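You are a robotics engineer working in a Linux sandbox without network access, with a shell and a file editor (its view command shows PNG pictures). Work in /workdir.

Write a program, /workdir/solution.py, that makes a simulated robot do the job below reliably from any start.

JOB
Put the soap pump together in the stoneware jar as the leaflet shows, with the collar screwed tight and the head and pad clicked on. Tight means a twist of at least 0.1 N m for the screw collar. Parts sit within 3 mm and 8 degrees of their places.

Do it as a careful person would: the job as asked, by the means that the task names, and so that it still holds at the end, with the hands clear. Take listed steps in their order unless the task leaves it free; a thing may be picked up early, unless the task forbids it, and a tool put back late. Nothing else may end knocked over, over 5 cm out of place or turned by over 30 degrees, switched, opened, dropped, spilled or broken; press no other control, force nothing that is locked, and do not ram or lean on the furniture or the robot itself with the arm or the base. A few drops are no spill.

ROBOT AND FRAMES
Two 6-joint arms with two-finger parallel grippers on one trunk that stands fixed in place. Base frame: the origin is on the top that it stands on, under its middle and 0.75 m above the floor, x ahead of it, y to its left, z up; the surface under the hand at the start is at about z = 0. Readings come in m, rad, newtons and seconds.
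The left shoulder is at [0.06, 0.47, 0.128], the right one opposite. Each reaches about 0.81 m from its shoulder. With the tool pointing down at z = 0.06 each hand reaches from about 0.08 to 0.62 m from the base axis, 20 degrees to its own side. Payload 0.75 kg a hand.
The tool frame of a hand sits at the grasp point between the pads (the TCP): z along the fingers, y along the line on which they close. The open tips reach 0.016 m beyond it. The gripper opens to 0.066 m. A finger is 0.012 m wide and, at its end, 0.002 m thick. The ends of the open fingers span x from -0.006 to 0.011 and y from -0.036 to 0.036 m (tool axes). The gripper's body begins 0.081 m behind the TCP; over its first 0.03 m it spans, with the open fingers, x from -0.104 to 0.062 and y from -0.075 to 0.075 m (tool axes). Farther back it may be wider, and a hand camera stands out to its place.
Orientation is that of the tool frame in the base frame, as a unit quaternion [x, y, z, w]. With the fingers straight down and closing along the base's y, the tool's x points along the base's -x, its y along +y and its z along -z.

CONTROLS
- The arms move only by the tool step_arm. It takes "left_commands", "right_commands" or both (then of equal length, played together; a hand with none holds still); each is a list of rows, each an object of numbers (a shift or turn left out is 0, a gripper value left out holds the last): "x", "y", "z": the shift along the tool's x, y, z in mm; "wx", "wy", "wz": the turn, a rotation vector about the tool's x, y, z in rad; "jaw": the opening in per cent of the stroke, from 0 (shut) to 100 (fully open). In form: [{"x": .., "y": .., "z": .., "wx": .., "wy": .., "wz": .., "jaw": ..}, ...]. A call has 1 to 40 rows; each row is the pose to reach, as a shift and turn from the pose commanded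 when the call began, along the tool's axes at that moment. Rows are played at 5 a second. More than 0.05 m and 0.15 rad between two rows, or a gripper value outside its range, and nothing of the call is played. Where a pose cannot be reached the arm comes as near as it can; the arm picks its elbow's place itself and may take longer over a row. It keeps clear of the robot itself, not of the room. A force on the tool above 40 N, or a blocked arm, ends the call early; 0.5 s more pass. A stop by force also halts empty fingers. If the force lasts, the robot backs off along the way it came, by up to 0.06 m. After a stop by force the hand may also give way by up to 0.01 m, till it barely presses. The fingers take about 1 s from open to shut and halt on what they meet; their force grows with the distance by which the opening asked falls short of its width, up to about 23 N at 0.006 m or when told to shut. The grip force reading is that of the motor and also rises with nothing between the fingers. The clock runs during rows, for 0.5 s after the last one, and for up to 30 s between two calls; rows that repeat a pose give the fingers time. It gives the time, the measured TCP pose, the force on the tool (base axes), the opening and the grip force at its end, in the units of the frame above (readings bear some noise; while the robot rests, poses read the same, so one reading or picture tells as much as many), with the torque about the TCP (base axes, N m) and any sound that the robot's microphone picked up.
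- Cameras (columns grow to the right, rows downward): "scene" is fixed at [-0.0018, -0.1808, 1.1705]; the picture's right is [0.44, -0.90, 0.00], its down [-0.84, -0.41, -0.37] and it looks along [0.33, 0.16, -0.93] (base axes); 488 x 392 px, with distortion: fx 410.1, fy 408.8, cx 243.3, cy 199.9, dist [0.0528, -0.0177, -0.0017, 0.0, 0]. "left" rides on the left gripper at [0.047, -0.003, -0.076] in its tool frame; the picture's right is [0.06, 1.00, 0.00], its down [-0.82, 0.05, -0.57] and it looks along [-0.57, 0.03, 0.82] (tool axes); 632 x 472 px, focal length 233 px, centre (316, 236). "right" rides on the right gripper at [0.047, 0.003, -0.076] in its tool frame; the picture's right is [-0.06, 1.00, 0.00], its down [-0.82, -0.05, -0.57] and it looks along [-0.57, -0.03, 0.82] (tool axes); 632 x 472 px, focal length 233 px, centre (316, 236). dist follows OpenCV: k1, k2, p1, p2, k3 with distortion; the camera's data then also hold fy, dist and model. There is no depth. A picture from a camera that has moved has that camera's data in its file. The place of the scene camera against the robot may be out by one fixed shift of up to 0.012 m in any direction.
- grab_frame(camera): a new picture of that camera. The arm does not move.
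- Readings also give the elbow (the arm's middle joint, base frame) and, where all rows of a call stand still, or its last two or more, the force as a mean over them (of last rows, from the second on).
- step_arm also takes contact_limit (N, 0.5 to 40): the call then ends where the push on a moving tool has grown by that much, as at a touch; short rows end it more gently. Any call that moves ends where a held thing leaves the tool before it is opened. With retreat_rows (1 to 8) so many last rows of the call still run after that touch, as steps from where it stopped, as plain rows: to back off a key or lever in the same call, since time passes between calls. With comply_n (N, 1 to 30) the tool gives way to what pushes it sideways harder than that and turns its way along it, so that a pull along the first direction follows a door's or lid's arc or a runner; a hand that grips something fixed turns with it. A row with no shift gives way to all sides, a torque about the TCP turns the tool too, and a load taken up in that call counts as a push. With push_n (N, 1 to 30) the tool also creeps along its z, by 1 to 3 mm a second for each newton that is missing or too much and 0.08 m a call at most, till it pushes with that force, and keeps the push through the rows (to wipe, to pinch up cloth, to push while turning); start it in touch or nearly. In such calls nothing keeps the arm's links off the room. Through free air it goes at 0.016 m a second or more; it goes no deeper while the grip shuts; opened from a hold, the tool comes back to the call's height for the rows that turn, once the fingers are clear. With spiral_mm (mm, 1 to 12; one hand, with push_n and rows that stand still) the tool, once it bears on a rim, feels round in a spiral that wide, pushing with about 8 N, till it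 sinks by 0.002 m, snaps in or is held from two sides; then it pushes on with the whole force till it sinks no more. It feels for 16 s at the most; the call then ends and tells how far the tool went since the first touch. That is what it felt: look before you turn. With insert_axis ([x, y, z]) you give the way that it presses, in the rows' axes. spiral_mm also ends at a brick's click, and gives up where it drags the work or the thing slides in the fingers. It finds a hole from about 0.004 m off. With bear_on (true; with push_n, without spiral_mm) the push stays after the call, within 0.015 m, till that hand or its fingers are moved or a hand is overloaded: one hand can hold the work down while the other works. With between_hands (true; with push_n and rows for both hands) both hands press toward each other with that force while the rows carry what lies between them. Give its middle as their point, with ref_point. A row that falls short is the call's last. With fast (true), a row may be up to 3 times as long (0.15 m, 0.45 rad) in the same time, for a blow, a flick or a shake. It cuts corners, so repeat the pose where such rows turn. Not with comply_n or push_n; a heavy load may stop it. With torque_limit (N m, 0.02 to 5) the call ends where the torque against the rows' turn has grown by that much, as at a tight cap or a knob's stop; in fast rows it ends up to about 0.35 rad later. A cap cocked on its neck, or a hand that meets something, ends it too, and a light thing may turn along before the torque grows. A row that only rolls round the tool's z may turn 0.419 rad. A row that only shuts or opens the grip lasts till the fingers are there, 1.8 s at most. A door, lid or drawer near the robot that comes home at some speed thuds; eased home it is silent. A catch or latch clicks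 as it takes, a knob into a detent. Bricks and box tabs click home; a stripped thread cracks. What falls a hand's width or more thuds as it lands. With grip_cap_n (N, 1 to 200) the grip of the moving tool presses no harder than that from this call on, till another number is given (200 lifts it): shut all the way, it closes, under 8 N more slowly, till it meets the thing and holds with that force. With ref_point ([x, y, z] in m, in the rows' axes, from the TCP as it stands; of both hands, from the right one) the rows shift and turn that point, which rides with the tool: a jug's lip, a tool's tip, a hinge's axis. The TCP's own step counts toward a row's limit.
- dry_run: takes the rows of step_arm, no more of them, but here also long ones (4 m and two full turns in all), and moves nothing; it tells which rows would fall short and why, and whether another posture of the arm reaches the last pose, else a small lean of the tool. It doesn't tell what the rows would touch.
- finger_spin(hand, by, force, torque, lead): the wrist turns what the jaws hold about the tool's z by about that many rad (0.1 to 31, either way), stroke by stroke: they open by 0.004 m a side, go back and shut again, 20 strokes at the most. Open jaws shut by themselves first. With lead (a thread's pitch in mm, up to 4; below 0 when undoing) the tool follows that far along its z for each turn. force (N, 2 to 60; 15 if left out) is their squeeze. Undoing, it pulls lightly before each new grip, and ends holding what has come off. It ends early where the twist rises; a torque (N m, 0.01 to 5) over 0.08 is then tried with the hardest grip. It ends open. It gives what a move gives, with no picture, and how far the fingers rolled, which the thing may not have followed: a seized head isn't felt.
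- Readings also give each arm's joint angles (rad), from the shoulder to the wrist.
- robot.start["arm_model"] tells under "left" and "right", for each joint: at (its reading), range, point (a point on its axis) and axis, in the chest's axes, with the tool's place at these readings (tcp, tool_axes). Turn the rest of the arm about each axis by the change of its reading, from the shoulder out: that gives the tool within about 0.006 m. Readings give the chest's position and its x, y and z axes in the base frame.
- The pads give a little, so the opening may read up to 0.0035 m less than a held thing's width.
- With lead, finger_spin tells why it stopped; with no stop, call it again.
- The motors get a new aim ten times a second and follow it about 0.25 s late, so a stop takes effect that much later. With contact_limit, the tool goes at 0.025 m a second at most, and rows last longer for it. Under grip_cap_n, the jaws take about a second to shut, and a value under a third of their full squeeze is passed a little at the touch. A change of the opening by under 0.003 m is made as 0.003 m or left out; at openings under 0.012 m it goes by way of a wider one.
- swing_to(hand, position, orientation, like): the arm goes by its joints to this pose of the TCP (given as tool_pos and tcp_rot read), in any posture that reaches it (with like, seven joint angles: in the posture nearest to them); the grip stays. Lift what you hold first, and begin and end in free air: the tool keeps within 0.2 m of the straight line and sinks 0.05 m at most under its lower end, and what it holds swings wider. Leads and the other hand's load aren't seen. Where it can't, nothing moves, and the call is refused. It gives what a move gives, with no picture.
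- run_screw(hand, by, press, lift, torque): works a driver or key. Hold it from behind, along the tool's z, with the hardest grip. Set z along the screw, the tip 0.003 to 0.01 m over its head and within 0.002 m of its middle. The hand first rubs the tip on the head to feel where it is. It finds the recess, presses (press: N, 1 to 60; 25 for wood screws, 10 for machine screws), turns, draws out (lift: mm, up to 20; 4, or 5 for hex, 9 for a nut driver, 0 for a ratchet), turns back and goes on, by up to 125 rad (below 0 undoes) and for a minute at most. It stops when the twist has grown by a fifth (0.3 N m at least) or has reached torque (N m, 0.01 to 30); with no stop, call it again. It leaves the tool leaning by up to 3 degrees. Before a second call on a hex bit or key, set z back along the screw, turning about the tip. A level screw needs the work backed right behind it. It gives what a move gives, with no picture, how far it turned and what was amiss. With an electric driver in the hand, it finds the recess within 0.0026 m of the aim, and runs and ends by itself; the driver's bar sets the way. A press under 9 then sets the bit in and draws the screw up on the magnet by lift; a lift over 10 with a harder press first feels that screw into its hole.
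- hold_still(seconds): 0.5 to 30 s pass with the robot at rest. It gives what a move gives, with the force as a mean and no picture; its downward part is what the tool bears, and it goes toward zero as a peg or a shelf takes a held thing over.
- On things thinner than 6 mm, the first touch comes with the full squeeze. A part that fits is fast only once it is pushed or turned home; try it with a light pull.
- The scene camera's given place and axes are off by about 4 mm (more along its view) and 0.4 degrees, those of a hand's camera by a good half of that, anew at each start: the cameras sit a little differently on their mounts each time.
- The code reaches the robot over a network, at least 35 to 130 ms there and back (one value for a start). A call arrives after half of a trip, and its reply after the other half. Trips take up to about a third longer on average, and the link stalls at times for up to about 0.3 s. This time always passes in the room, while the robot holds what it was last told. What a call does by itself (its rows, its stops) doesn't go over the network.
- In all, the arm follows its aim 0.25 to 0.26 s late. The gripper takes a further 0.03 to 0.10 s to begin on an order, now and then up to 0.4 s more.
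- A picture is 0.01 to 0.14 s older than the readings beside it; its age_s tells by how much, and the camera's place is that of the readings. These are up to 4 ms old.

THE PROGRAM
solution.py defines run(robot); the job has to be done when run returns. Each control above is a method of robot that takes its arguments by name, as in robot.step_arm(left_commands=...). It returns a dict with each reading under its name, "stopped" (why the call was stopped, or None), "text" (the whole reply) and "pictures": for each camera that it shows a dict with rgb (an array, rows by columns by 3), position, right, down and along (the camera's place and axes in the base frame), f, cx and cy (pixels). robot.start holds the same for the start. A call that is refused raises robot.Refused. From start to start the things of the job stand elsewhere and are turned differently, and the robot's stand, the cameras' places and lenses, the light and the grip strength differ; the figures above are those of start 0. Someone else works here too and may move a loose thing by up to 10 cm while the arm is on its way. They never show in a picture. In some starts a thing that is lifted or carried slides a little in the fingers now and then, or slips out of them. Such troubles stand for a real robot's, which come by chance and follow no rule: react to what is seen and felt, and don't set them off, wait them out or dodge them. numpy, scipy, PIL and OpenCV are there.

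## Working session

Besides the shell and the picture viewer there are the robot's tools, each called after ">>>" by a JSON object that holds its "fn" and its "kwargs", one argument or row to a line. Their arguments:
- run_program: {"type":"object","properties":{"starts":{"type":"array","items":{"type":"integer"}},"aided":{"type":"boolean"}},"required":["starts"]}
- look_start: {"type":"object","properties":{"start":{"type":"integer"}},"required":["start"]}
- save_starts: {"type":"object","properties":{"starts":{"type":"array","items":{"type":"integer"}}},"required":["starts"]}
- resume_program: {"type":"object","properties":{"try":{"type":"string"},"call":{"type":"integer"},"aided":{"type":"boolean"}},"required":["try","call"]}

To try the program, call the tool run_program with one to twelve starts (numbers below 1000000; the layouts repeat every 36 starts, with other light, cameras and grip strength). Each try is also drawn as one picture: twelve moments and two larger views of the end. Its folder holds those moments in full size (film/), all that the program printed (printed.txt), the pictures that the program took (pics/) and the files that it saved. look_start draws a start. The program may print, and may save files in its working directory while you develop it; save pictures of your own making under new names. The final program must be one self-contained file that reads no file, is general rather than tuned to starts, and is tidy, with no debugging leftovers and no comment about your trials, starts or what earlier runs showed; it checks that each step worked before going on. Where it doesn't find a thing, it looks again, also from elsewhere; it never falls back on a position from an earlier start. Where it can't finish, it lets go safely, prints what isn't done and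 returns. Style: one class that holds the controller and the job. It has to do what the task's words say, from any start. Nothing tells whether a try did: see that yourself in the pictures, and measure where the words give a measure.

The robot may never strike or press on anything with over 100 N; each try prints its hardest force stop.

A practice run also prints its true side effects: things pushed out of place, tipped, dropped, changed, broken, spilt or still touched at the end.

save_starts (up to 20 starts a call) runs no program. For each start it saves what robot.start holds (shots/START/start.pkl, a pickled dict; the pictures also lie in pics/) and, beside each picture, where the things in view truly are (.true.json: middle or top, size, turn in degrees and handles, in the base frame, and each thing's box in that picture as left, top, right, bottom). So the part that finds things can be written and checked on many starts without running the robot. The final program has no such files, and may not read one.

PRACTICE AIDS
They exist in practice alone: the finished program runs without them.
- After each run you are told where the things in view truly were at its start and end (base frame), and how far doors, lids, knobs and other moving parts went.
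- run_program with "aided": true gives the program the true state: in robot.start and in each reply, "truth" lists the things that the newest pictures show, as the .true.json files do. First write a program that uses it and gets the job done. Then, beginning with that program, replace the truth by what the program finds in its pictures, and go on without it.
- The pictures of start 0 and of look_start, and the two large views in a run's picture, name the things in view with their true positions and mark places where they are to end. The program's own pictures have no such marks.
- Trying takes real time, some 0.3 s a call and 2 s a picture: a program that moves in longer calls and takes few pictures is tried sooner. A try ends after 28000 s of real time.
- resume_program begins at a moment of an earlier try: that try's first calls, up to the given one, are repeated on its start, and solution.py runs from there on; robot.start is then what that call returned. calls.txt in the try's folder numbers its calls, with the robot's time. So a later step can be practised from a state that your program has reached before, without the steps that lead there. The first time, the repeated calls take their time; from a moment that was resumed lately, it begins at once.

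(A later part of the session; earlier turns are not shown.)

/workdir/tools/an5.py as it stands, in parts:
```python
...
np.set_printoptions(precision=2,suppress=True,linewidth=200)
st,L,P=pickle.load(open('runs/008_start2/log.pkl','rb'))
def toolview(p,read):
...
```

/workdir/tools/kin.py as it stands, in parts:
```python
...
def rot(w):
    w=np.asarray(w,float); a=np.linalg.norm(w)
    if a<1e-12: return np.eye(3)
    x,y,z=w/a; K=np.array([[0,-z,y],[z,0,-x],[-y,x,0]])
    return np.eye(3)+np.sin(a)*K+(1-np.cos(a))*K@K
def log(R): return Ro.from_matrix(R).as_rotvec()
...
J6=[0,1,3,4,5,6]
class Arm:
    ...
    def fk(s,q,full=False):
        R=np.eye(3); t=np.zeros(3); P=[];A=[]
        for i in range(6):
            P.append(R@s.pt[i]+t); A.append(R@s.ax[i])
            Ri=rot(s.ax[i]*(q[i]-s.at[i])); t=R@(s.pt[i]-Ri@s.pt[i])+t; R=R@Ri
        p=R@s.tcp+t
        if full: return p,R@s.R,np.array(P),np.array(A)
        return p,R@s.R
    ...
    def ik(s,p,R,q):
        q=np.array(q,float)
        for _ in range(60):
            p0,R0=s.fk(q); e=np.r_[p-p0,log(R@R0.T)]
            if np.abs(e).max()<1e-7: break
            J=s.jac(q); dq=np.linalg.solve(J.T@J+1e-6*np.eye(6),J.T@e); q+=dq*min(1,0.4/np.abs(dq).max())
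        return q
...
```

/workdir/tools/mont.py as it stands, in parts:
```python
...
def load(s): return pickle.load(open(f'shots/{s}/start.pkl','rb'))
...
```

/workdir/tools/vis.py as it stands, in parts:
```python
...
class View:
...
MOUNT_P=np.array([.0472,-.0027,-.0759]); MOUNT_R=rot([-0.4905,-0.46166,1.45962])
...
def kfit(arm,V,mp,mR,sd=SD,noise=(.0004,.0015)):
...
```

```bash
cd /workdir; cat tools/kin.py tools/dev.py tools/vis.py
```

```text
import numpy as np
from scipy.spatial.transform import Rotation as Ro
def rot(w):
    w=np.asarray(w,float); a=np.linalg.norm(w)
    if a<1e-12: return np.eye(3)
    x,y,z=w/a; K=np.array([[0,-z,y],[z,0,-x],[-y,x,0]])
    return np.eye(3)+np.sin(a)*K+(1-np.cos(a))*K@K
def log(R): return Ro.from_matrix(R).as_rotvec()
def down(yaw=0,pitch=0,roll=0):
    return rot([0,0,yaw])@rot([0,-pitch,0])@rot([roll,0,0])@np.diag([-1.,1,-1])
J6=[0,1,3,4,5,6]
class Arm:
    def __init__(s,start,h='left'):
        m=start['arm_model'][h]; c=np.array(start['chest position'])
        s.at=np.array(m['at'])[J6]; s.rng=np.array(m['range'])[J6]
        s.pt=np.array(m['point'])[J6]+c; a=np.array(m['axis'])[J6]; s.ax=a/np.linalg.norm(a,axis=1)[:,None]
        s.tcp=np.array(m['tcp'])+c; s.R=Ro.from_matrix(np.array(m['tool_axes']).T).as_matrix()
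    def fk(s,q,full=False):
        R=np.eye(3); t=np.zeros(3); P=[];A=[]
        for i in range(6):
            P.append(R@s.pt[i]+t); A.append(R@s.ax[i])
            Ri=rot(s.ax[i]*(q[i]-s.at[i])); t=R@(s.pt[i]-Ri@s.pt[i])+t; R=R@Ri
        p=R@s.tcp+t
        if full: return p,R@s.R,np.array(P),np.array(A)
        return p,R@s.R
    def jac(s,q):
        p,R,P,A=s.fk(q,True)
        return np.vstack([np.cross(A,p-P).T,A.T])
    def ik(s,p,R,q):
        q=np.array(q,float)
        for _ in range(60):
            p0,R0=s.fk(q); e=np.r_[p-p0,log(R@R0.T)]
            if np.abs(e).max()<1e-7: break
            J=s.jac(q); dq=np.linalg.solve(J.T@J+1e-6*np.eye(6),J.T@e); q+=dq*min(1,0.4/np.abs(dq).max())
        return q
def gravity(arm,q):
    p,R,P,A=arm.fk(q,True)
    M=[(2,.79,(P[1]+P[2])/2+(P[2]-P[1])*.15),(3,.73,P[2]*.47+P[4]*.53),(6,.95,P[4]+R[:,2]*.095-R[:,0]*.008)]
    tau=np.zeros(6)
    for n,m,c in M:
        tau[:n]+=(A[:n]*np.cross(c-P[:n],[0,0,-9.81*m])).sum(1)
    return tau
import sys,pickle
from kin import *
class C:
    def __init__(s, robot):
        s.r=robot; s.last=robot.start; s.arm=Arm(robot.start); s.log=[]; s.pics=[]
        s.qc=s.q(); s.truth={}
    def q(s): return np.array(s.last['left_joint angles'])[J6]
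    def rec(s,tag):
        s.log.append((tag,s.qc.copy(),{k:v for k,v in s.last.items() if k!='pictures'}))
        if s.last['stopped'] or 'out of reach' in s.last['text']:
            print('STOP',tag,s.last['stopped'],[l for l in s.last['text'].split('\n') if 'reach' in l]); s.qc=s.q()
    def swing(s,p,R):
        q=s.arm.ik(np.array(p),R,s.q())
        s.last=s.r.swing_to(hand='left',position=list(map(float,p)),orientation=list(map(float,Ro.from_matrix(R).as_quat())),like=list(map(float,np.insert(q,2,0))))
        s.qc=q; s.rec('swing')
    def ok(s,q):
        P=s.arm.fk(q,True)[2]
        return q[2]>0.42 and P[2][1]<0.505 and (q>s.arm.rng[:,0]+.08).all() and (q<s.arm.rng[:,1]-.08).all()
    def play(s,qs,tag='',jaw=None,**k):
        for i in range(0,len(qs),40):
            p0,R0=s.arm.fk(s.qc); rows=[]
            for q in qs[i:i+40]:
                p,R=s.arm.fk(q); d=R0.T@(p-p0)*1e3; w=log(R0.T@R)
                rows.append(dict(zip(('x','y','z','wx','wy','wz'),map(float,np.r_[d,w]))))
                if jaw is not None: rows[-1]['jaw']=jaw
            s.last=s.r.step_arm(left_commands=rows,**k); s.qc=np.array(q); s.rec(tag)
    def move(s,p,R,tag='',hold=1,**k):
        p=np.array(p,float); p0,R0=s.arm.fk(s.qc); w=log(R@R0.T)
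        n=int(max(1,np.ceil(np.linalg.norm(p-p0)/0.03),np.ceil(np.linalg.norm(w)/0.12)))
        qs=[];q=s.qc
        for f in np.arange(1,n+1)/n:
            q=s.arm.ik(p0+(p-p0)*f,rot(w*f)@R0,q); qs.append(q)
        s.play(qs+[q]*hold,tag,**k)
    def jmove(s,q,tag='',hold=1,**k):
        d=q-s.qc; n=int(np.ceil(max(np.abs(d[:3]).sum()*0.55/0.04,np.abs(d).sum()/0.14,1)))
        s.play([s.qc+d*f for f in np.arange(1,n+1)/n]+[q]*hold,tag,**k)
    def pic(s,cam='left',tag=''):
        g=s.r.grab_frame(camera=cam); p=dict(g['pictures'][cam]); p['q']=s.q(); p['tag']=tag; p['cam']=cam; p['truth']=g.get('truth'); p['read']=s.log[-1][2]; p['qc']=s.qc.copy()
        s.pics.append(p); return p
    def save(s): pickle.dump((s.r.start,s.log,s.pics),open('log.pkl','wb'))
def hand_pts(g=0.066):
    P=[]
    for z in np.linspace(0.016,-0.081,12):
        f=(0.016-z)/0.097
        for x in np.linspace(-0.006-0.025*f,0.011+0.022*f,3):
            for y in (g/2,g/2+0.003+0.04*f): P+=[(x,y,z),(x,-y,z)]
    for z in (-0.081,-0.11,-0.15):
        for x in np.linspace(-0.104,0.062,10):
            for y in np.linspace(-.075,.075,9): P.append((x,y,z))
    return np.array(P)
HP=hand_pts()
def clear(p,R,obs):
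    W=HP@R.T+p; d=W[:,2].min()-0.007
    for x,y,r,h in obs:
        a=np.hypot(W[:,0]-x,W[:,1]-y)-r; b=W[:,2]-h
        d=min(d,(np.hypot(np.maximum(a,0),np.maximum(b,0))+np.minimum(np.maximum(a,b),0)).min())
    return d
import numpy as np, cv2
from kin import rot, log
class Shape:
    """profile: (r,z) mm, walked so that the outside is on the right (up the outer wall). boxes: (centre, half, rotvec)"""
    def __init__(s, profile=(), boxes=(), ball=0, hulls=(), lines=()):
        from scipy.spatial import ConvexHull
        s.hulls=[np.unique(ConvexHull(np.array(h)*1e-3).equations.round(9),axis=0) for h in hulls]; s.lines=np.array(lines,float)*1e-3
        s.prof=np.array(profile,float).reshape(-1,2)*1e-3; s.ball=ball*1e-3
        s.boxes=[(np.array(c)*1e-3,np.array(h)*1e-3,rot(w)) for c,h,w in boxes]
        ext=[s.ball]+list(np.linalg.norm(s.prof,axis=1))+[np.linalg.norm(c)+np.linalg.norm(h) for c,h,_ in s.boxes]
        s.reach=max(ext+[np.linalg.norm(h,axis=1).max()*1e-3 for h in hulls])
    def edges(s,eye,step):
        P=[];T=[];K=[]
        def line(a,b,k):
            n=max(1,min(80,int(np.linalg.norm(b-a)/step))); f=(np.arange(n)+.5)[:,None]/n
            P.append(a+(b-a)*f); T.append(np.tile((b-a)/np.linalg.norm(b-a),(n,1))); K.append(np.full(n,k))
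        for i,(r,z) in enumerate(s.prof):
            if r>0 and not (i==len(s.prof)-1 and np.allclose(s.prof[0],s.prof[-1])):
                n=int(np.clip(2*np.pi*r/step,12,120)); a=np.arange(n)*2*np.pi/n
                P.append(np.c_[r*np.cos(a),r*np.sin(a),np.full(n,z)]); T.append(np.c_[-np.sin(a),np.cos(a),np.zeros(n)]); K.append(np.full(n,i))
        rho=np.hypot(eye[0],eye[1]); phi=np.arctan2(eye[1],eye[0])
        for i,((r1,z1),(r2,z2)) in enumerate(zip(s.prof[:-1],s.prof[1:])):
            if z2-z1>1e-5:
                c=(r1+(r2-r1)/(z2-z1)*(eye[2]-z1))/max(rho,1e-9)
                if abs(c)<1:
                    for a in (phi+np.arccos(c),phi-np.arccos(c)):
                        u=np.array([np.cos(a),np.sin(a)]); line(np.r_[r1*u,z1],np.r_[r2*u,z2],100+i)
        for j,(c,h,R) in enumerate(s.boxes):
            for k in range(3):
                for a in (-1,1):
                    for b in (-1,1):
                        v=np.roll([1,a,b],k)*h; w=v.copy(); w[k]*=-1
                        line(c+R@v,c+R@w,200+j*12+k*4+(a+1)+(b+1)//2)
        for a,b in s.lines: line(a,b,300)
        if s.ball:
            d=np.linalg.norm(eye); e=eye/d; u=np.cross(e,[.3,.5,.81]); u/=np.linalg.norm(u); v=np.cross(e,u)
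            n=int(max(12,2*np.pi*s.ball/step)); a=np.arange(n)[:,None]*2*np.pi/n
            P.append(e*s.ball**2/d+s.ball*np.sqrt(1-(s.ball/d)**2)*(u*np.cos(a)+v*np.sin(a))); T.append(v*np.cos(a)-u*np.sin(a)); K.append(np.zeros(n,int))
        return np.vstack(P),np.vstack(T),np.concatenate(K)
    def hit(s,eye,D):
        """distance along unit rays D from eye to first surface"""
        t=np.full(len(D),np.inf)
        near=np.flatnonzero(eye@eye-(D@eye)**2<s.reach**2)
        if not len(near): return t
        D=D[near]; b=np.full(len(D),np.inf)
        with np.errstate(all='ignore'):
            for (r1,z1),(r2,z2) in zip(s.prof[:-1],s.prof[1:]):
                if abs(z2-z1)<1e-7:
                    u=(z1-eye[2])/D[:,2]; r=np.hypot(eye[0]+u*D[:,0],eye[1]+u*D[:,1])
                    b=np.where((u>0)&(u<b)&(r>=min(r1,r2))&(r<=max(r1,r2)),u,b)
                else:
                    k=(r2-r1)/(z2-z1); r0=r1+k*(eye[2]-z1)
                    A=D[:,0]**2+D[:,1]**2-(k*D[:,2])**2; B=eye[0]*D[:,0]+eye[1]*D[:,1]-r0*k*D[:,2]; Cc=eye[0]**2+eye[1]**2-r0**2
                    q=np.sqrt(B*B-A*Cc)
                    for u in ((-B-q)/A,(-B+q)/A):
                        z=eye[2]+u*D[:,2]; b=np.where((u>0)&(u<b)&(z>=min(z1,z2))&(z<=max(z1,z2)),u,b)
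            for c,h,R in s.boxes:
                e=(eye-c)@R; d=D@R; t1=(-h-e)/d; t2=(h-e)/d
                lo=np.minimum(t1,t2).max(1); hi=np.maximum(t1,t2).min(1); b=np.where((lo<hi)&(lo>0)&(lo<b),lo,b)
            for E in s.hulls:
                den=D@E[:,:3].T; u=-(E[:,:3]@eye+E[:,3])/den
                lo=np.where(den<0,u,-np.inf).max(1); hi=np.where(den>0,u,np.inf).min(1); b=np.where((lo<hi)&(lo>0)&(lo<b),lo,b)
            if s.ball:
                B=D@eye; u=-B-np.sqrt(B*B-eye@eye+s.ball**2); b=np.where(u<b,u,b)
        t[near]=b
        return t
class Body:
    def __init__(s,name,shape,p,R=None): s.name=name; s.shape=shape; s.p=np.array(p,float); s.R=np.eye(3) if R is None else R
class View:
    def __init__(s,pic):
        s.rgb=pic['rgb']; s.p=np.array(pic['position'],float); M=np.c_[pic['right'],pic['down'],pic['along']]
        u,_,v=np.linalg.svd(M); s.R=u@v; s.f=pic['f']; s.c=np.array([pic['cx'],pic['cy']])-0.5
        s.img=cv2.GaussianBlur(np.sqrt(s.rgb.astype(np.float32)+4)*16,(0,0),0.7)
        s.mask=np.ones(s.rgb.shape[:2],bool)
    def px(s,P):
        X=(P-s.p)@s.R; return X[...,:2]/X[...,2:]*s.f+s.c
    def ray(s,uv):
        uv=np.asarray(uv,float); d=np.concatenate([(uv-s.c)/s.f,np.ones(uv.shape[:-1]+(1,))],-1)@s.R.T
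        return d/np.linalg.norm(d,axis=-1,keepdims=True)
    def ground(s,uv,z):
        d=s.ray(uv); return s.p+d*((z-s.p[2])/d[...,2:])
    def samples(s,b,others,spacing=3):
        eye=(s.p-b.p)@b.R; P,T,K=b.shape.edges(eye,spacing*max(np.linalg.norm(eye),.05)/s.f)
        P=P@b.R.T+b.p; T=T@b.R.T; X=(P-s.p)@s.R; ok=X[:,2]>0.02; P,T,K=P[ok],T[ok],K[ok]
        uv=s.px(P); h,w=s.mask.shape; ok=(uv>3).all(1)&(uv[:,0]<w-4)&(uv[:,1]<h-4); P,T,K,uv=P[ok],T[ok],K[ok],uv[ok]
        ok=s.mask[uv[:,1].astype(int),uv[:,0].astype(int)]
        D=P-s.p; L=np.linalg.norm(D,axis=1); D/=L[:,None]
        for o in others:
            ok&=o.shape.hit((s.p-o.p)@o.R,D@o.R)>L-0.0006
        P,T,K,uv=P[ok],T[ok],K[ok],uv[ok]
        t=s.px(P+T*1e-5)-uv; n=np.c_[-t[:,1],t[:,0]]/np.maximum(np.linalg.norm(t,axis=1),1e-12)[:,None]
        X=(P-s.p)@s.R; G=np.c_[n,-(n*X[:,:2]).sum(1)/X[:,2]]*(s.f/X[:,2:])@s.R.T
        return P,uv,n,G,K
    def response(s,uv,n,L):
        ts=np.arange(-L,L+.01,.5); tt=np.arange(-L-.5,L+.51,.5); tang=np.c_[n[:,1],-n[:,0]]; pr=0
        for o in (-1.,0,1.):
            m=((uv+o*tang)[:,None]+tt[None,:,None]*n[:,None]).astype(np.float32)
            pr=pr+cv2.remap(s.img,m[...,0],m[...,1],cv2.INTER_LINEAR,borderMode=cv2.BORDER_REPLICATE)/3
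        return ts,np.linalg.norm(pr[:,2:]-pr[:,:-2],axis=2)
    def peaks(s,uv,n,L):
        ts,g=s.response(uv,n,L)
        a,b,c=g[:,:-2],g[:,1:-1],g[:,2:]
        pk=(b>a)&(b>=c); off=np.where(pk,.25*(a-c)/np.minimum(a-2*b+c,-1e-6),0)
        w=np.where(pk,b**2/(b**2+6.**2),0)*(b>1.5)
        return ts[1:-1]+off,w
    def draw(s,bodies,scale=2,box=None,gain=1):
        im=np.clip((s.rgb/255.)**(0.7 if gain>1 else 1)*255*gain,0,255).astype(np.uint8)
        x0,y0,x1,y1=box or (0,0,im.shape[1],im.shape[0])
        im=cv2.resize(im[y0:y1,x0:x1],None,fx=scale,fy=scale,interpolation=cv2.INTER_CUBIC)
        for b in bodies:
            for u in s.samples(b,bodies)[1]:
                cv2.circle(im,tuple(np.round(((u-[x0,y0])+.5)*scale-.5).astype(int)),1,(255,0,255) if b.name not in('sleeve',) else (0,255,255),-1)
        return im
def solve(J,T,W,info,x0,sig0,sig1=0.7):
    """edge points with candidate offsets T and weights W; prior x~N(x0,info^-1)"""
    x=np.zeros(J.shape[1]); sig=sig0
    for it in range(40):
        d=T-(J@x)[:,None]; k=W*np.exp(-.5*(d/sig)**2); S=k.sum(1); w=S/(S+.08); m=(k*T).sum(1)/np.maximum(S,1e-12)
        H=(J*w[:,None]).T@J/max(sig,1)**2
        xn=np.linalg.solve(H+info,J.T@(w*m)/max(sig,1)**2+info@x0)
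        ch=np.abs(J@(xn-x)).max() if len(J) else 0; x=xn
        if sig<=sig1 and ch<.01: break
        sig=max(sig1,sig*.8)
    return x,H,w,m-J@x
def fit_cam(v,bodies,Ls=(20,8,4),sp=.02,sr=.08,use=None):
    p0,R0=v.p.copy(),v.R.copy(); info=np.diag([1/sp**2]*3+[1/sr**2]*3)
    for L in Ls:
        S=[v.samples(b,bodies) for b in (use or bodies)]
        P,uv,n,G,K=[np.concatenate(a) for a in zip(*S)]
        T,W=v.peaks(uv,n,L); J=-np.c_[G,np.cross(P-v.p,G)]
        x,H,w,r=solve(J,T,W,info,np.r_[p0-v.p,log(R0@v.R.T)],L/2)
        v.p=v.p+x[:3]; v.R=rot(x[3:])@v.R
    v.H=H; v.q=(w.mean(),np.sqrt((w*r*r).sum()/w.sum()),len(w))
    return v.q

MOUNT_P=np.array([.0472,-.0027,-.0759]); MOUNT_R=rot([-0.4905,-0.46166,1.45962])
def finger_shape(gap,grow=0):
    A,B,D,E=np.array([[10.3,0,15],[0,-.1,14.9],[19.26,19.06,-29],[-16.5,4.54,-29]]); hulls=[]; lines=[]; g=np.array([0,gap*500,0])
    for m in np.array([[1,1,1],[1,-1,1]]):
        V=[(x,y,15+grow) for x in (-grow,10.3+grow) for y in (-grow,.3+grow)]+[(x,y,-75) for x in (-33.8-grow,28.7+grow) for y in (9.2-grow,39+grow)]
        hulls+=[(np.array(V)+g)*m,(np.array([(x,y,z) for x in(-30,33) for y in (9,70) for z in (-75,-50)])+g)*m]
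        lines+=[((a+g)*m,(b+g)*m) for a,b in ((A,B),(A,D),(B,E))]
    return Shape(hulls=hulls,lines=lines)
def mount(v,gap):
    p,R=v.p,v.R; f=Body('f',finger_shape(gap),[0,0,0]); best=None
    for dz in (-.006,0,.006):
      for dy in (-.003,0,.003):
        v.p=MOUNT_P+MOUNT_R[:,2]*dz+[0,dy,0]; v.R=MOUNT_R
        for Ls in (25,12,6,3):
            P,uv,n,G,K=v.samples(f,[]); T,W=v.peaks(uv,n,Ls)
            x,H,w,r=solve(-np.c_[G,np.cross(P-v.p,G)],T,W,np.diag(1/np.array([.005]*3+[.004]*3)**2),np.r_[MOUNT_P-v.p,log(MOUNT_R@v.R.T)],Ls/2)
            v.p=v.p+x[:3]; v.R=rot(x[3:])@v.R
        sc=(w*np.exp(-r*r/.5)).mean()
        if best is None or sc>best[0]: best=(sc,v.p,v.R)
    v.p,v.R=p,R
    return best
def finger_body(v,mp,mR,gap,grow=1.0):
    R=v.R@mR.T; return Body('fingers',finger_shape(gap,grow),v.p-R@mp,R)
from kin import gravity
NX=32
SD=np.r_[[.02,.01,.01,.04,.04,.04], [.001,.002,.01,.01],[.01]*3,[.01]*3,[.002]*3,[.004]*3,[.002]*6,[.001]*4]
def kmodel(arm,x,q,mp,mR,jac=False):
    g=gravity(arm,q); dq=x[:6].copy(); dq[1:5]+=x[6:10]*g[1:5]+x[28:32]*np.tanh(g[1:5]/.05)
    p,R,P,A=arm.fk(q+dq,True); L=np.diff(np.vstack([P,p]),axis=0)[[1,2,3]]; L=np.vstack([(P[2]-P[1])/.306,(P[4]-P[2])/.3,A[1],np.cross(A[1],P[2]-P[1])/.306,np.cross(A[1],P[4]-P[2])/.3,np.cross(A[1],[0,0,1])])
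    p=p+x[22:28]@L
    B=rot(x[10:13]); o=arm.pt[1]; p=B@(p-o)+o+x[13:16]; R=B@R; P=(P-o)@B.T+o+x[13:16]; A=A@B.T
    c=p+R@(mp+x[16:19]); Rc=R@rot(x[19:22])@mR
    if not jac: return c,Rc
    J=np.zeros((6,NX)); J[:3,:6]=np.cross(A,c-P).T; J[3:,:6]=A.T; J[:,6:10]=J[:,1:5]*g[1:5]; J[:,28:32]=J[:,1:5]*np.tanh(g[1:5]/.05)
    J[:3,10:13]=np.cross(np.eye(3),c-o).T; J[3:,10:13]=np.eye(3); J[:3,13:16]=np.eye(3); J[:3,16:19]=R; J[3:,19:22]=R; J[:3,22:28]=L.T
    return c,Rc,J
def kfit(arm,V,mp,mR,sd=SD,noise=(.0004,.0015)):
    x=np.zeros(NX)
    for it in range(6):
        H=np.diag(1/sd**2); b=-H@x; E=[]
        for v in V:
            c,Rc,J=kmodel(arm,x,v.pic['q'],mp,mR,True); e=np.r_[v.p-c,log(v.R@Rc.T)]; E.append(e)
            W=np.linalg.inv(np.linalg.inv(v.H+np.eye(6)*1e2)*4+np.diag(np.repeat(noise,3)**2))
            if it>1: W=W/(1+e@W@e/12)
            H=H+J.T@W@J; b=b+J.T@W@e
        x=x+np.linalg.solve(H,b)
    return x,np.array(E)
```

```bash
cd /workdir; cat tools/ba2.py; ls view pics runs start0 start0/pics; cat shots/0/pics/*scene*.true.json | head -80
```

```text
import sys; sys.path.insert(0,'/workdir/tools')
from ba import *
from kin import *
import json
sets=pickle.load(open('/workdir/view/sets.pkl','rb'))
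PR=dict(PROF); PR.update(pegA=[(4.5,0),(4.5,6),(0,6)],pegB=[(4.5,0),(4.5,6),(0,6)],seat=[(9,0),(9,5),(4.5,5),(4.5,0)],pegC=[(6,0),(6,6),(0,6)],cup=[(15,0),(15,4),(11,4),(11,0)],pegD=[(4.5,0),(4.5,8),(0,8)])
PR['jar']=[(49,0),(52,3),(52,84),(47,95),(18.5,105),(18.5,118),(15.7,118),(14.7,117),(14.7,102)]
PR['tube']=[(3.8,0),(3.8,56),(9.5,56),(9.5,66),(4,66),(4,60)]
PEG=dict(pegA=(-95,85),pegB=(-100,15),seat=(-100,-50),pegC=(-95,-105),cup=(-95,-165),pegD=(75,-130))
arms=[]
for run,B,V,mp,mR in sets:
    arms.append(Arm(pickle.load(open(f'runs/{run}/log.pkl','rb'))[0]))
    for n,xy in PEG.items(): B.append(Body(n,None,B[0].p+np.r_[xy,7]*1e-3))
    sl=[b for b in B if b.name=='sleeve'][0]; a=np.radians({'007_start1':-47,'007_start5':146,'008_start2':165}[run]); sl.p[:2]-=.0055*np.array([np.sin(a),-np.cos(a)])
SH={n:Shape(p) for n,p in PR.items()}; SH['board']=sets[0][1][0].shape; SH['rack']=Shape(boxes=[((0,0,18),(20,52,18),(0,0,0))])
for run,B,V,mp,mR in sets:
    for b in B: b.shape=SH[b.name]
keys={};val=[];sd=[]
def K(k,s):
    if k not in keys: keys[k]=len(keys); val.append(0.); sd.append(s)
    return keys[k]
IDX={}
for n,p in PR.items():
    p=np.array(p,float); ir=[];iz=[]
    for i,(r,z) in enumerate(p):
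        ir.append(ir[-1] if i and r==p[i-1][0] else K((n,'r',i),1e-7 if r==0 else .0002 if r==p[:,0].max() and n not in PEG else .003))
        iz.append(iz[-1] if i and z==p[i-1][1] else K((n,'z',i),1e-7 if z==0 else .0002 if z==p[:,1].max() and n not in PEG else .003))
    IDX[n]=(np.array(ir),np.array(iz))
for n in ('board','rack'): IDX[n]=[K((n,k),.002 if n=='rack' else .0005) for k in 'xyz']
for si,(run,B,V,mp,mR) in enumerate(sets):
    for b in B: b.idx=[K((b.name,'pos',k,si if b.name in('guide','sleeve','collar') else 0),1e-7 if b.name=='board' else .002 if b.name in('guide','sleeve','collar','pegA','pegB','pegC','pegD','seat','rack') else .0003) for k in 'xy']
N=len(keys); val=np.array(val); sd=np.array(sd)
for it,Ls in enumerate((10,8,6,5,4,3,3,3)):
    Hs=np.diag(1/sd**2); bs=-Hs@val; back=[]
    for (run,B,V,mp,mR),arm in zip(sets,arms):
        x,E=kfit(arm,V,mp,mR)
        if it in(0,7): print(run,'mad',np.median(np.abs(E),0)*1.48e3,'q',np.mean([v.q for v in V],0),'\n',x*1e3)
        for v in V:
            c,Rc=kmodel(arm,x,v.pic['q'],mp,mR)
            if it<2: v.p,v.R=c,Rc
            info=np.diag(1/np.repeat([.001,.004],3)**2); occ=B+[finger_body(v,mp,mR,v.gap)]; Js=[];S=[]
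            for b in B:
                P,uv,n,G,Kk=v.samples(b,occ); J=np.zeros((len(P),N)); l=P-b.p; ar=np.arange(len(P))
                J[:,b.idx]=G[:,:2]
                if b.name in PR:
                    ir,iz=IDX[b.name]; gr=(G[:,:2]*l[:,:2]).sum(1)/np.hypot(l[:,0],l[:,1]); i0=Kk%100; i1=i0+(Kk>=100); pz=b.shape.prof[:,1]
                    f=np.where(Kk>=100,(l[:,2]-pz[i0])/np.where(Kk>=100,pz[i1]-pz[i0],1),0)
                    for ii,ww in((i0,1-f),(i1,f)): np.add.at(J,(ar,ir[ii]),gr*ww); np.add.at(J,(ar,iz[ii]),G[:,2]*ww)
                else:
                    cc,h,_=b.shape.boxes[0]; m=(l-cc)/h
                    for k in (0,1): J[:,IDX[b.name][k]]=G[:,k]*np.sign(m[:,k])*(abs(m[:,k])>.9999)
                    J[:,IDX[b.name][2]]=G[:,2]*(m[:,2]>.9999)
                Js.append(J); S.append((P,uv,n,G))
            P,uv,n,G=[np.concatenate(a) for a in zip(*S)]; Jsh=np.vstack(Js); T,W=v.peaks(uv,n,Ls); Jc=-np.c_[G,np.cross(P-v.p,G)]
            x0=np.r_[c-v.p,log(Rc@v.R.T)]
            xc,H,w,r=solve(Jc,T,W,info,x0,Ls/2,max(.7,Ls/4)); v.H=H; v.q=(w.mean(),np.sqrt((w*r*r).sum()/w.sum()))
            v.p=v.p+xc[:3]; v.R=rot(xc[3:])@v.R
            Hcc=(Jc*w[:,None]).T@Jc+info; Hcs=(Jc*w[:,None]).T@Jsh; bc=Jc.T@(w*r)+info@(x0-xc); M=np.linalg.solve(Hcc,np.c_[Hcs,bc])
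            Hs+=(Jsh*w[:,None]).T@Jsh-Hcs.T@M[:,:-1]; bs+=Jsh.T@(w*r)-Hcs.T@M[:,-1]; back.append((v,M))
    d=np.linalg.solve(Hs,bs)*1.3; val+=d
    for v,M in back:
        e=M[:,-1]-M[:,:-1]@d; v.p=v.p+e[:3]; v.R=rot(e[3:])@v.R
    for n in PR: SH[n].prof+=np.c_[d[IDX[n][0]],d[IDX[n][1]]]
    for n in ('board','rack'):
        c,h,R=SH[n].boxes[0]; e=d[IDX[n]]; SH[n].boxes[0]=(c+[0,0,e[2]/2],h+e*[1,1,.5],R)
    for run,B,V,mp,mR in sets:
        for b in B: b.p[:2]+=d[b.idx]
for n in PR: print(n,(SH[n].prof*1e3).round(1).tolist())
for n in ('board','rack'): print(n,SH[n].boxes[0][1]*1e3)
print({b.name:((b.p-sets[2][1][0].p)[:2]*1e3).round(1).tolist() for b in sets[2][1]})
pickle.dump(sets,open('/workdir/view/sets2.pkl','wb'))
pics:

runs:
002_start1
004_start0
005_start0
006_start0
007_start1
007_start5
008_start2

start0:
pics

start0/pics:
000_left.json
000_left.png
000_right.json
000_right.png
000_scene.json
000_scene.png

view:
a.png
b.png
sets.pkl
sets2.pkl
{"time_s": 0.0, "things": [{"name": "neck seal", "centre": [0.265, 0.325, 0.013], "size": [0.037, 0.037, 0.012], "yaw": -90.0, "tilt": 0, "foot_top_z": [0.007, 0.019], "box": [126, 191, 139, 202]}, {"name": "pump barrel", "centre": [0.435, 0.33, 0.039], "size": [0.036, 0.036, 0.064], "yaw": -90.0, "tilt": 0, "foot_top_z": [0.007, 0.071], "box": [150, 137, 163, 151]}, {"name": "dip tube", "centre": [0.435, 0.27, 0.04], "size": [0.019, 0.019, 0.066], "yaw": -90.0, "tilt": 0, "foot_top_z": [0.007, 0.073], "box": [171, 147, 177, 156]}, {"name": "valve ball", "centre": [0.305, 0.206, 0.014], "size": [0.014, 0.014, 0.014], "yaw": 45.0, "tilt": 0, "foot_top_z": [0.007, 0.021]}, {"name": "pump spring", "centre": [0.486, 0.224, 0.021], "size": [0.019, 0.019, 0.028], "yaw": 169.0, "tilt": 0, "foot_top_z": [0.007, 0.035],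 "box": [194, 146, 201, 155]}, {"name": "piston", "centre": [0.265, 0.005, 0.038], "size": [0.02, 0.02, 0.062], "yaw": -90.0, "tilt": 0, "foot_top_z": [0.007, 0.069], "box": [224, 235, 231, 246]}, {"name": "guide ring", "centre": [0.286, 0.131, 0.017], "size": [0.032, 0.032, 0.019], "yaw": -117.0, "tilt": 0, "foot_top_z": [0.007, 0.026], "box": [187, 212, 199, 223]}, {"name": "lock sleeve", "centre": [0.23, 0.135, 0.014], "size": [0.022, 0.033, 0.014], "yaw": -88.0, "tilt": 0, "foot_top_z": [0.007, 0.021], "box": [179, 227, 187, 239]}, {"name": "screw collar", "centre": [0.21, -0.033, 0.017], "size": [0.045, 0.045, 0.027], "yaw": -24.0, "tilt": 10, "foot_top_z": [-0.001, 0.036], "box": [222, 256, 238, 273]}, {"name": "spout head", "centre": [0.504, -0.007, 0.013], "size": [0.024, 0.062, 0.033], "yaw": 45.0, "tilt": 90, "foot_top_z": [-0.008, 0.034], "box": [261, 170, 273, 186]}, {"name": "thumb pad", "centre": [0.34, 0.325, 0.013], "size": [0.03, 0.03, 0.011], "yaw": -90.0, "tilt": 0, "foot_top_z": [0.007, 0.018], "box": [141, 171, 151, 182]}, {"name": "bottle cap", "centre": [0.3, -0.33, 0.081], "size": [0.024, 0.024, 0.016], "yaw": -85.0, "tilt": 0, "foot_top_z": [0.073, 0.089], "box": [341, 273, 351, 283]}, {"name": "white spray button", "centre": [0.399, 0.446, 0.109], "handles": [[0.399, 0.446, 0.114]], "moves": "slides", "axis": [0.0, 0.0, -1.0], "now": -0.0, "shut_open": [0.0, 0.005], "box": [111, 127, 117, 134]}, {"name": "spray hood", "centre": [0.399, 0.446, 0.106], "size": [0.021, 0.021, 0.024], "yaw": -25.0, "tilt": 0, "foot_top_z": [0.094, 0.118]}, {"name": "bottle cap", "centre": [0.39, -0.335, 0.081], "size": [0.024, 0.024, 0.016], "yaw": -95.0, "tilt": 0, "foot_top_z": [0.073, 0.089], "box": [355, 244, 365, 254]}, {"name": "blue spray button", "centre": [0.461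, 0.436, 0.124], "handles": [[0.461, 0.436, 0.129]], "moves": "slides", "axis": [0.0, 0.0, -1.0], "now": -0.0, "shut_open": [0.0, 0.005], "box": [124, 110, 130, 117]}]}
```

View /workdir/start0/pics/000_scene.png

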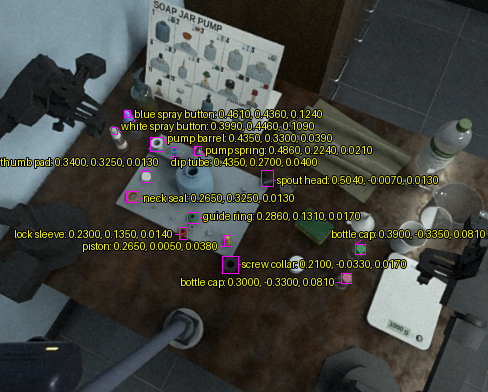

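View /workdir/start0/pics/000_left.png

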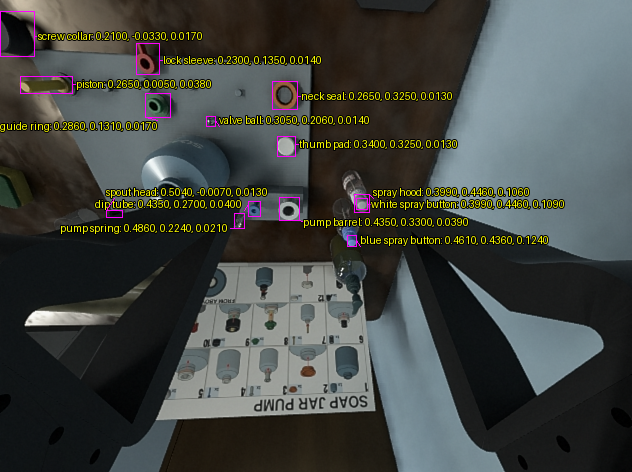

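```bash
cd /workdir; cat > /tmp/a.py <<'E'
import sys,pickle; sys.path.insert(0,'tools')
from kin import *
st,lg,pics=pickle.load(open('runs/008_start2/log.pkl','rb'))
r=lg[10][2]
for k,v in r.items():
    if k not in('truth',): print(k,repr(v)[:900])
p=pics[7]
for k,v in p.items():
    if k not in('rgb','truth','read'): print(k,v)
print(st['arm_model']['left'])
E
python /tmp/a.py; cat tools/ba.py | head -30
```

```text
stopped None
text "time: 30.9\nleft_tool_pos: [0.2976, 0.3076, 0.0671]\nleft_tcp_rot: [0.566, 0.755, -0.216, 0.25]\nleft_contact_force: [1.1, -0.8, 2.5]\nleft_ft_torque: [0.01, 0.05, -0.01]\nleft_finger_gap: 0.0659\nleft_grasp_force: 0.0\nleft_joint angles: [0.192, -0.192, 0.0, 2.541, 0.981, 0.759, -1.824]\nleft_elbow: [0.061, 0.47, 0.4341]\nright_tool_pos: [0.3004, -0.4705, 0.3242]\nright_tcp_rot: [0.003, 1.0, -0.002, -0.007]\nright_contact_force: [0.0, 0.6, 0.0]\nright_ft_torque: [0.0, 0.01, 0.0]\nright_finger_gap: 0.0659\nright_grasp_force: 0.0\nright_joint angles: [0.002, -0.333, 0.0, 1.588, -0.003, 1.901, 0.005]\nright_elbow: [0.0181, -0.4698, 0.4313]\nleft joints allow a turn about the tool's z of: [1.222, -4.887]\nchest position: [-0.0001, 0.0, 0.1279]\nchest axes: [[1.0, 0.0, 0.0], [0.0, 1.0, 0.0], [0.0, 0.0, 1.0]]"
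time 30.9
left_tool_pos [0.2976, 0.3076, 0.0671]
left_tcp_rot [0.566, 0.755, -0.216, 0.25]
left_contact_force [1.1, -0.8, 2.5]
left_ft_torque [0.01, 0.05, -0.01]
left_finger_gap 0.0659
left_grasp_force 0.0
left_joint angles [0.192, -0.192, 0.0, 2.541, 0.981, 0.759, -1.824]
left_elbow [0.061, 0.47, 0.4341]
right_tool_pos [0.3004, -0.4705, 0.3242]
right_tcp_rot [0.003, 1.0, -0.002, -0.007]
right_contact_force [0.0, 0.6, 0.0]
right_ft_torque [0.0, 0.01, 0.0]
right_finger_gap 0.0659
right_grasp_force 0.0
right_joint angles [0.002, -0.333, 0.0, 1.588, -0.003, 1.901, 0.005]
right_elbow [0.0181, -0.4698, 0.4313]
left joints allow a turn about the tool's z of [1.222, -4.887]
chest position [-0.0001, 0.0, 0.1279]
chest axes [[1.0, 0.0, 0.0], [0.0, 1.0, 0.0], [0.0, 0.0, 1.0]]
position [0.4399 0.3351 0.1809]
right [ 0.692  -0.6499  0.3143]
down [-0.6644 -0.403   0.6295]
along [-0.2824 -0.6444 -0.7105]
f 233.3
cx 316.0
cy 236.0
age_s 0.018
q [ 0.382  0.065  1.92   0.278  0.916 -2.164]
tag pump barrel
cam left
qc [ 0.38711359  0.06117937  1.91505632  0.27923681  0.91528711 -2.16608244]
{'at': [0.44803, -0.22689, 0.00017, 1.45578, 0.00017, 1.93033, 0.44611], 'range': [[-3.05433, 3.05433], [-1.81514, 1.22173], [0.0, 0.0], [0.03491, 3.10669], [-3.05433, 3.05433], [-1.8326, 2.19911], [-3.05433, 3.05433]], 'point': [[0.06, 0.47, -0.048], [0.06, 0.47, 0.0], [0.06, 0.47, 0.0], [0.0515, 0.4741, 0.3057], [0.2213, 0.3925, 0.3728], [0.3062, 0.3516, 0.4063], [0.3045, 0.3524, 0.3016]], 'axis': [[0.0, 0.0, -1.0], [0.4333, 0.9013, 0.0], [0.0, 0.0, 0.0], [0.4333, 0.9013, 0.0], [-0.8491, 0.4082, -0.3354], [0.4333, 0.9012, -0.0002], [0.0159, -0.0074, 0.9998]], 'slides': [False, False, False, False, False, False, False], 'tcp': [0.3031, 0.3531, 0.2066], 'tool_axes': [[-0.9999, 0.0012, 0.0151], [0.0013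, 1.0, 0.0074], [-0.0151, 0.0074, -0.9999]]}
import sys,pickle,copy; sys.path.insert(0,'tools')
from vis import *
from kin import Ro
np.set_printoptions(precision=2,suppress=True,linewidth=200)
PROF={
 'jar':[(49,0),(52,3),(52,80),(46,93),(18.5,103),(18.5,118),(15.5,118),(14.5,117),(14.5,100)],
 'seal':[(14.5,0),(14.5,8),(18.5,8),(18.5,12),(13,12),(12,11),(12,0)],
 'pad':[(15,0),(15,9.5),(13.5,11),(0,11)],
 'barrel':[(11.8,0),(11.8,60),(18,60),(18,64),(11.2,64),(10.3,63),(10.3,10),(4,10)],
 'tube':[(3.5,0),(3.5,56),(9.5,56),(9.5,66),(4,66),(4,60)],
 'piston':[(10,0),(10,9),(6,9),(6,61),(5,62),(0,62)],
 'guide':[(9.5,0),(9.5,3),(16,3),(16,7),(10,7),(10,18),(9,19),(6.5,19),(6.5,0)],
 'sleeve':[(11,0),(11,14),(6.5,14),(6.5,0)],
 'collar':[(22.5,0),(22.5,27),(10.5,27),(10.5,24)],
}
def world(b,T):
    B=[Body('board',Shape(boxes=[((0,0,3.5),(135,195,3.5),(0,0,0))]),b)]
    for n,off in dict(jar=(.02,0),seal=(-.095,.155),pad=(-.02,.155),barrel=(.075,.16),tube=(.075,.1),piston=(-.095,-.165)).items():
        B.append(Body(n,Shape(PROF[n]),b+[*off,.007]))
    for n,t in dict(guide='guide ring',sleeve='lock sleeve',collar='screw collar').items():
        B.append(Body(n,Shape(PROF[n]),[*T[t]['centre'][:2],.007]))
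    B.append(Body('rack',Shape(boxes=[((0,0,18),(20,50,18),(0,0,0))]),b+[.075,.13,.007]))
    return B
if __name__=='__main__':
    sets=[]
    for run in ('007_start1','007_start5','008_start2'):
        st,L,P=pickle.load(open(f'runs/{run}/log.pkl','rb'))
        T={t['name']:t for p in P for t in p['truth']}; b=np.r_[T['parts board']['centre'][:2],0]
        B=world(b,T); sc,mp,mR=mount(View(P[4]),.066); print(run,sc,(mp-MOUNT_P)*1e3,np.degrees(log(mR@MOUNT_R.T)))
        V=[]
```

```bash
cd /workdir; cat > /tmp/a.py <<'E'
import sys,pickle; sys.path.insert(0,'tools')
from vis import *
from kin import *
np.set_printoptions(precision=2,suppress=True,linewidth=200)
st,lg,pics=pickle.load(open('runs/007_start1/log.pkl','rb'))
arm=Arm(st); M=[];
for p in pics:
    v=View(p); t,R=arm.fk(p['q']); M.append(np.r_[R.T@(v.p-t),log(R.T@v.R)])
M=np.array(M); print(M.mean(0)*1e3,M.std(0)*1e3); m=M.mean(0)
D=[];E=[];Q=[]
for p in pics:
    v=View(p); R=v.R@rot(m[3:]).T; t=v.p-R@m[:3]; q=arm.ik(t,R,p['q']); D.append(q-p['q']); E.append(t-p['read']['left_tool_pos']); Q.append(q)
print(np.std(D,0)*1e3,np.abs(D).max(0)*1e3,np.std(E,0)*1e3,np.mean(E,0)*1e3)
Q=np.array(Q)
for j in range(6):
    st_=np.linspace(.0003,.003,30000); s=np.abs(np.exp(2j*np.pi*Q[:,j][None]/st_[:,None]).mean(1)); print(j,st_[s.argmax()]*1e3,s.max())
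E=[arm.fk(np.array(l[2]['left_joint angles'])[J6])[0]-l[2]['left_tool_pos'] for l in lg]; print(np.std(E,0)*1e3,np.mean(E,0)*1e3)
E
python /tmp/a.py
```

```text
[  47.3    -3.1   -75.62 -489.06 -460.93 1459.81] [0.35 0.45 0.28 1.14 0.95 0.96]
[0.71 1.24 1.89 0.77 0.96 0.94] [2.03 4.42 8.92 1.48 3.14 2.9 ] [0.24 0.36 0.15] [-0.25 -0.11  0.1 ]
0 0.6451615053835128 0.46563793678384874
1 0.6558718623954132 0.5030343724112853
2 1.2673522450748358 0.5360981701279927
3 0.678282609420314 0.4716215537084663
4 1.052515083836128 0.5067251226566926
5 0.6606420214007134 0.4733544184652897
[0.27 0.27 0.33] [ 0.12 -0.15  0.11]
```

```bash
cd /workdir; cat > /tmp/a.py <<'E'
import sys,pickle; sys.path.insert(0,'tools')
from vis import *
from kin import *
np.set_printoptions(precision=2,suppress=True,linewidth=200)
sets=pickle.load(open('view/sets2.pkl','rb'))
for run,B,V,mp,mR in sets:
    st,lg,pics=pickle.load(open(f'runs/{run}/log.pkl','rb')); arm=Arm(st)
    x,E=kfit(arm,V,mp,mR); print(run,'q   ',np.median(np.abs(E),0)*1.48e3)
    M=[]
    for v in V:
        u=View(v.pic); t,R=arm.fk(v.pic['q']); M.append(np.r_[R.T@(u.p-t),log(R.T@u.R)])
    m=np.mean(M,0); print(m*1e3,np.std(M,0)*1e3)
    Q0=[v.pic['q'] for v in V]
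    D=[]
    for v in V:
        u=View(v.pic); R=u.R@rot(m[3:]).T; t=u.p-R@m[:3]; q=arm.ik(t,R,v.pic['q']); D.append(q-v.pic['q']); v.pic['q']=q
    x,E=kfit(arm,V,mp,mR); print(run,'qcam',np.median(np.abs(E),0)*1.48e3)
    print(np.array(D)[:12]*1e3)
    for v,q in zip(V,Q0):
        r=v.pic['read']; v.pic['q']=arm.ik(np.array(r['left_tool_pos']),Ro.from_quat(r['left_tcp_rot']).as_matrix(),q)
    x,E=kfit(arm,V,mp,mR); print(run,'qpos',np.median(np.abs(E),0)*1.48e3)
for l in lg[:7]: print(l[2]['left_joint angles'],l[2]['left_tool_pos'],l[2]['left_tcp_rot'])
for p in pics[:5]: print(p['position'],p['along'],p['right'])
E
python /tmp/a.py
```

```text
007_start1 q    [0.18 0.16 0.32 0.73 0.95 1.01]Traceback (most recent call last):
  File "/tmp/a.py", line 11, in <module>
    u=View(v.pic); t,R=arm.fk(v.pic['q']); M.append(np.r_[R.T@(u.p-t),log(R.T@u.R)])
  File "/workdir/tools/vis.py", line 71, in __init__
    s.rgb=pic['rgb']; s.p=np.array(pic['position'],float); M=np.c_[pic['right'],pic['down'],pic['along']]
          ~~~^^^^^^^
KeyError: 'rgb'
```

```bash
cd /workdir; sed -i 's/u=View(v.pic)/u=View(dict(v.pic,rgb=v.rgb))/' /tmp/a.py; python /tmp/a.py
```

```text
007_start1 q    [0.18 0.16 0.32 0.73 0.95 1.01]
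[  47.3    -3.1   -75.62 -489.06 -460.93 1459.81] [0.35 0.45 0.28 1.14 0.95 0.96]
007_start1 qcam [0.18 0.17 0.16 0.44 0.55 0.44]
[[-0.46  0.09  0.34 -0.92 -0.57 -0.9 ]
 [ 0.48  0.16 -0.4  -0.99 -0.16  0.86]
 [-0.48 -0.12  1.22  0.29  0.01  0.71]
 [ 0.02  0.13  0.25  0.71  0.09  1.16]
 [ 0.48 -2.26  0.98  0.    1.18  0.64]
 [ 0.45 -1.59  2.25 -1.48  0.23  1.05]
 [ 0.67 -2.02  1.63 -0.36  0.4   1.35]
 [ 0.35 -1.98  2.47 -0.01  1.26  0.53]
 [-0.39 -0.69  1.16 -0.73  0.61 -2.49]
 [-0.02 -4.42  8.92 -0.8  -3.14 -1.45]
 [ 0.76 -0.17  1.78  0.31 -0.17  0.22]
 [ 1.25 -0.53  2.16  0.56  0.79 -0.6 ]]
007_start1 qpos [0.14 0.21 0.27 1.08 0.74 0.97]
007_start5 q    [0.26 0.19 0.34 1.04 0.86 0.93]
[  47.06   -3.21  -75.73 -491.6  -461.22 1459.2 ] [0.47 0.24 0.31 1.02 1.52 1.03]
007_start5 qcam [0.28 0.17 0.19 0.88 0.81 0.52]
[[ 0.68  0.07  0.3   0.03 -1.38 -0.33]
 [ 1.72  0.51  0.13  0.12 -0.33  1.75]
 [-0.06 -0.11  2.3  -0.33 -0.93  0.75]
 [ 1.07 -0.71  1.32 -0.9  -2.41  0.99]
 [ 0.93 -2.24  2.98  0.1  -2.81  1.44]
 [ 0.5  -3.24  7.59  0.35 -3.79  1.47]
 [ 2.34 -0.11  1.97 -1.25 -2.02  0.21]
 [ 0.65 -0.27  0.97 -0.52 -1.98  0.14]
 [ 0.61  0.92 -1.65 -0.98  1.51  1.41]
 [ 1.72 -2.43  2.89 -0.49 -3.27 -0.6 ]
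 [-0.14  1.32 -1.21 -0.31  0.06  0.31]
 [ 0.69  2.84 -3.66 -0.92  1.14  0.93]]
007_start5 qpos [0.25 0.13 0.21 1.   1.18 0.57]
008_start2 q    [0.26 0.25 0.36 1.42 1.5  1.8 ]
[  47.3    -2.56  -75.92 -490.29 -461.44 1459.14] [0.51 0.5  0.24 0.69 0.93 0.9 ]
008_start2 qcam [0.27 0.27 0.32 1.39 1.14 1.13]
[[-1.54 -1.5   1.4  -0.11 -0.58 -0.52]
 [-1.8  -1.32  1.71 -0.08 -0.21 -0.98]
 [-1.4  -1.32  1.35 -0.09  0.   -0.68]
 [-1.17 -1.15  1.04 -0.24 -0.13 -0.57]
 [-1.59 -1.34  0.45  0.27 -1.45 -1.4 ]
 [-1.3   0.21  0.52 -0.45 -1.25 -2.65]
 [-1.45 -1.81  1.74 -0.54  0.02 -0.36]
 [-0.98 -1.65  2.2  -0.38 -0.26 -2.05]
 [-2.79 -2.1   2.2  -1.42 -0.86 -2.4 ]
 [-3.23 -1.56 -0.14  1.06 -1.44 -3.72]
 [-2.54  0.13 -0.77  1.99  0.8  -3.09]
 [ 0.   -0.21  1.22  0.06 -1.05 -1.45]]
008_start2 qpos [0.28 0.28 0.22 1.04 1.36 1.58]
[0.808, 0.14, 0.0, 1.358, 0.063, 1.855, 0.328] [0.2985, 0.2024, 0.2438] [0.242, 0.964, 0.031, -0.105]
[0.81, 0.145, 0.0, 1.353, 0.061, 1.855, 0.326] [0.2996, 0.2017, 0.2434] [0.243, 0.964, 0.031, -0.104]
[0.81, 0.145, 0.0, 1.351, 0.063, 1.852, 0.323] [0.3, 0.2009, 0.2433] [0.244, 0.964, 0.029, -0.103]
[0.81, 0.145, 0.0, 1.351, 0.063, 1.852, 0.323] [0.3, 0.2008, 0.2434] [0.244, 0.964, 0.029, -0.103]
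[0.81, 0.145, 0.0, 1.351, 0.063, 1.852, 0.323] [0.3, 0.2007, 0.2434] [0.244, 0.964, 0.029, -0.103]
[0.81, 0.147, 0.0, 1.351, 0.063, 1.857, 0.323] [0.2995, 0.2009, 0.2436] [0.244, 0.963, 0.03, -0.105]
[0.59, -0.215, 0.0, 1.864, -0.131, 1.578, 0.719] [0.3046, 0.338, 0.2136] [-0.063, 0.995, 0.078, 0.007]
[0.27 0.21 0.33] [ 0.36 -0.14 -0.92] [0.42 0.91 0.02]
[0.27 0.21 0.33] [ 0.36 -0.15 -0.92] [0.42 0.91 0.02]
[0.27 0.21 0.33] [ 0.36 -0.15 -0.92] [0.42 0.91 0.02]
[0.27 0.21 0.33] [ 0.36 -0.15 -0.92] [0.42 0.91 0.02]
[0.27 0.21 0.33] [ 0.36 -0.15 -0.92] [0.43 0.9  0.02]
```

```bash
cd /workdir; cat > /tmp/a.py <<'E'
import sys,pickle; sys.path.insert(0,'tools')
from vis import *
from kin import *
from scipy.optimize import least_squares
np.set_printoptions(precision=2,suppress=True,linewidth=200)
for run in ('007_start1','007_start5','008_start2'):
    st,lg,pics=pickle.load(open(f'runs/{run}/log.pkl','rb')); arm=Arm(st); U=[View(p) for p in pics]
    def f(x):
        E=[]
        for p,u in zip(pics,U):
            t,R=arm.fk(p['q']+x[:6]); E.append(np.r_[t+x[6:9]+R@x[9:12]-u.p,log(R@rot(x[12:15])@u.R.T)*.2])
        return np.r_[np.ravel(E),x[:9]*.05]
    s=least_squares(f,np.r_[np.zeros(9),MOUNT_P,log(MOUNT_R)]); print(run,s.x*1e3,s.fun[:-9].reshape(-1,6).std(0)*[1e3,1e3,1e3,5e3,5e3,5e3])
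    def f(x):
        E=[]
        for l in lg:
            r=l[2]; t,R=arm.fk(np.array(r['left_joint angles'])[J6]+x[:6]); E.append(np.r_[t+x[6:9]+R@x[9:12]-r['left_tool_pos'],log(R@rot(x[12:15])@Ro.from_quat(r['left_tcp_rot']).as_matrix().T)*.2])
        return np.r_[np.ravel(E),x*.05]
    s=least_squares(f,np.zeros(15)); print('  tool',s.x*1e3,s.fun[:-15].reshape(-1,6).std(0)*[1e3,1e3,1e3,5e3,5e3,5e3])
    Q=np.array([l[2]['left_joint angles'] for l in lg])[:,J6]
    for j in range(6):
        st_=np.linspace(.00105,.004,60000); s=np.abs(np.exp(2j*np.pi*np.unique(Q[:,j])[None]/st_[:,None]).mean(1)); print('   ',j,round(st_[s.argmax()]*1e3,4),round(s.max(),2),end='')
    print()
E
python /tmp/a.py
```

```text
007_start1 [   0.61   -0.31   -0.07    0.14    1.57   -0.     -0.2     0.07   -0.01   47.03   -2.9   -75.44 -489.8  -461.29 1459.13] [0.28 0.21 0.3  0.73 0.8  0.87]
  tool [ 0.97 -0.82 -0.67 -0.1   1.5   0.45  0.35  0.25 -0.55  0.06 -0.02  0.11  0.3   0.27 -0.45] [0.26 0.23 0.33 1.22 0.84 1.14]
    0 2.3409 0.52    1 1.7454 0.58    2 2.342 0.61    3 2.3415 0.63    4 2.3417 0.62    5 2.3417 0.65
007_start5 [   0.07   -0.2    -0.37   -1.14   -0.31    0.     -0.4    -0.56   -0.52   47.12   -2.85  -76.08 -490.61 -461.2  1459.05] [0.18 0.19 0.28 0.98 0.84 0.86]
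  tool [ 0.1   0.45 -0.29  0.26  0.1   0.03 -0.02  0.14 -0.28  0.11  0.05 -0.28 -0.35  0.08 -0.03] [0.21 0.21 0.3  1.05 1.05 1.09]
    0 2.3419 0.52    1 2.3429 0.52    2 2.3416 0.52    3 1.7455 0.63    4 2.3422 0.63    5 1.0621 0.54
008_start2 [  -0.25    0.03   -0.43   -0.41   -0.05    0.     -0.13    0.7     0.04   47.11   -2.77  -75.75 -490.06 -461.43 1459.23] [0.23 0.21 0.22 0.61 0.66 0.81]
  tool [-0.15  0.02 -0.08 -0.35 -0.17  0.09  0.06 -0.01  0.09  0.01  0.01 -0.05 -0.05  0.11 -0.09] [0.24 0.26 0.28 1.01 1.09 1.19]
    0 1.7453 0.57    1 1.7454 0.56    2 2.342 0.53    3 1.7452 0.59    4 2.3414 0.56    5 2.3416 0.58
```

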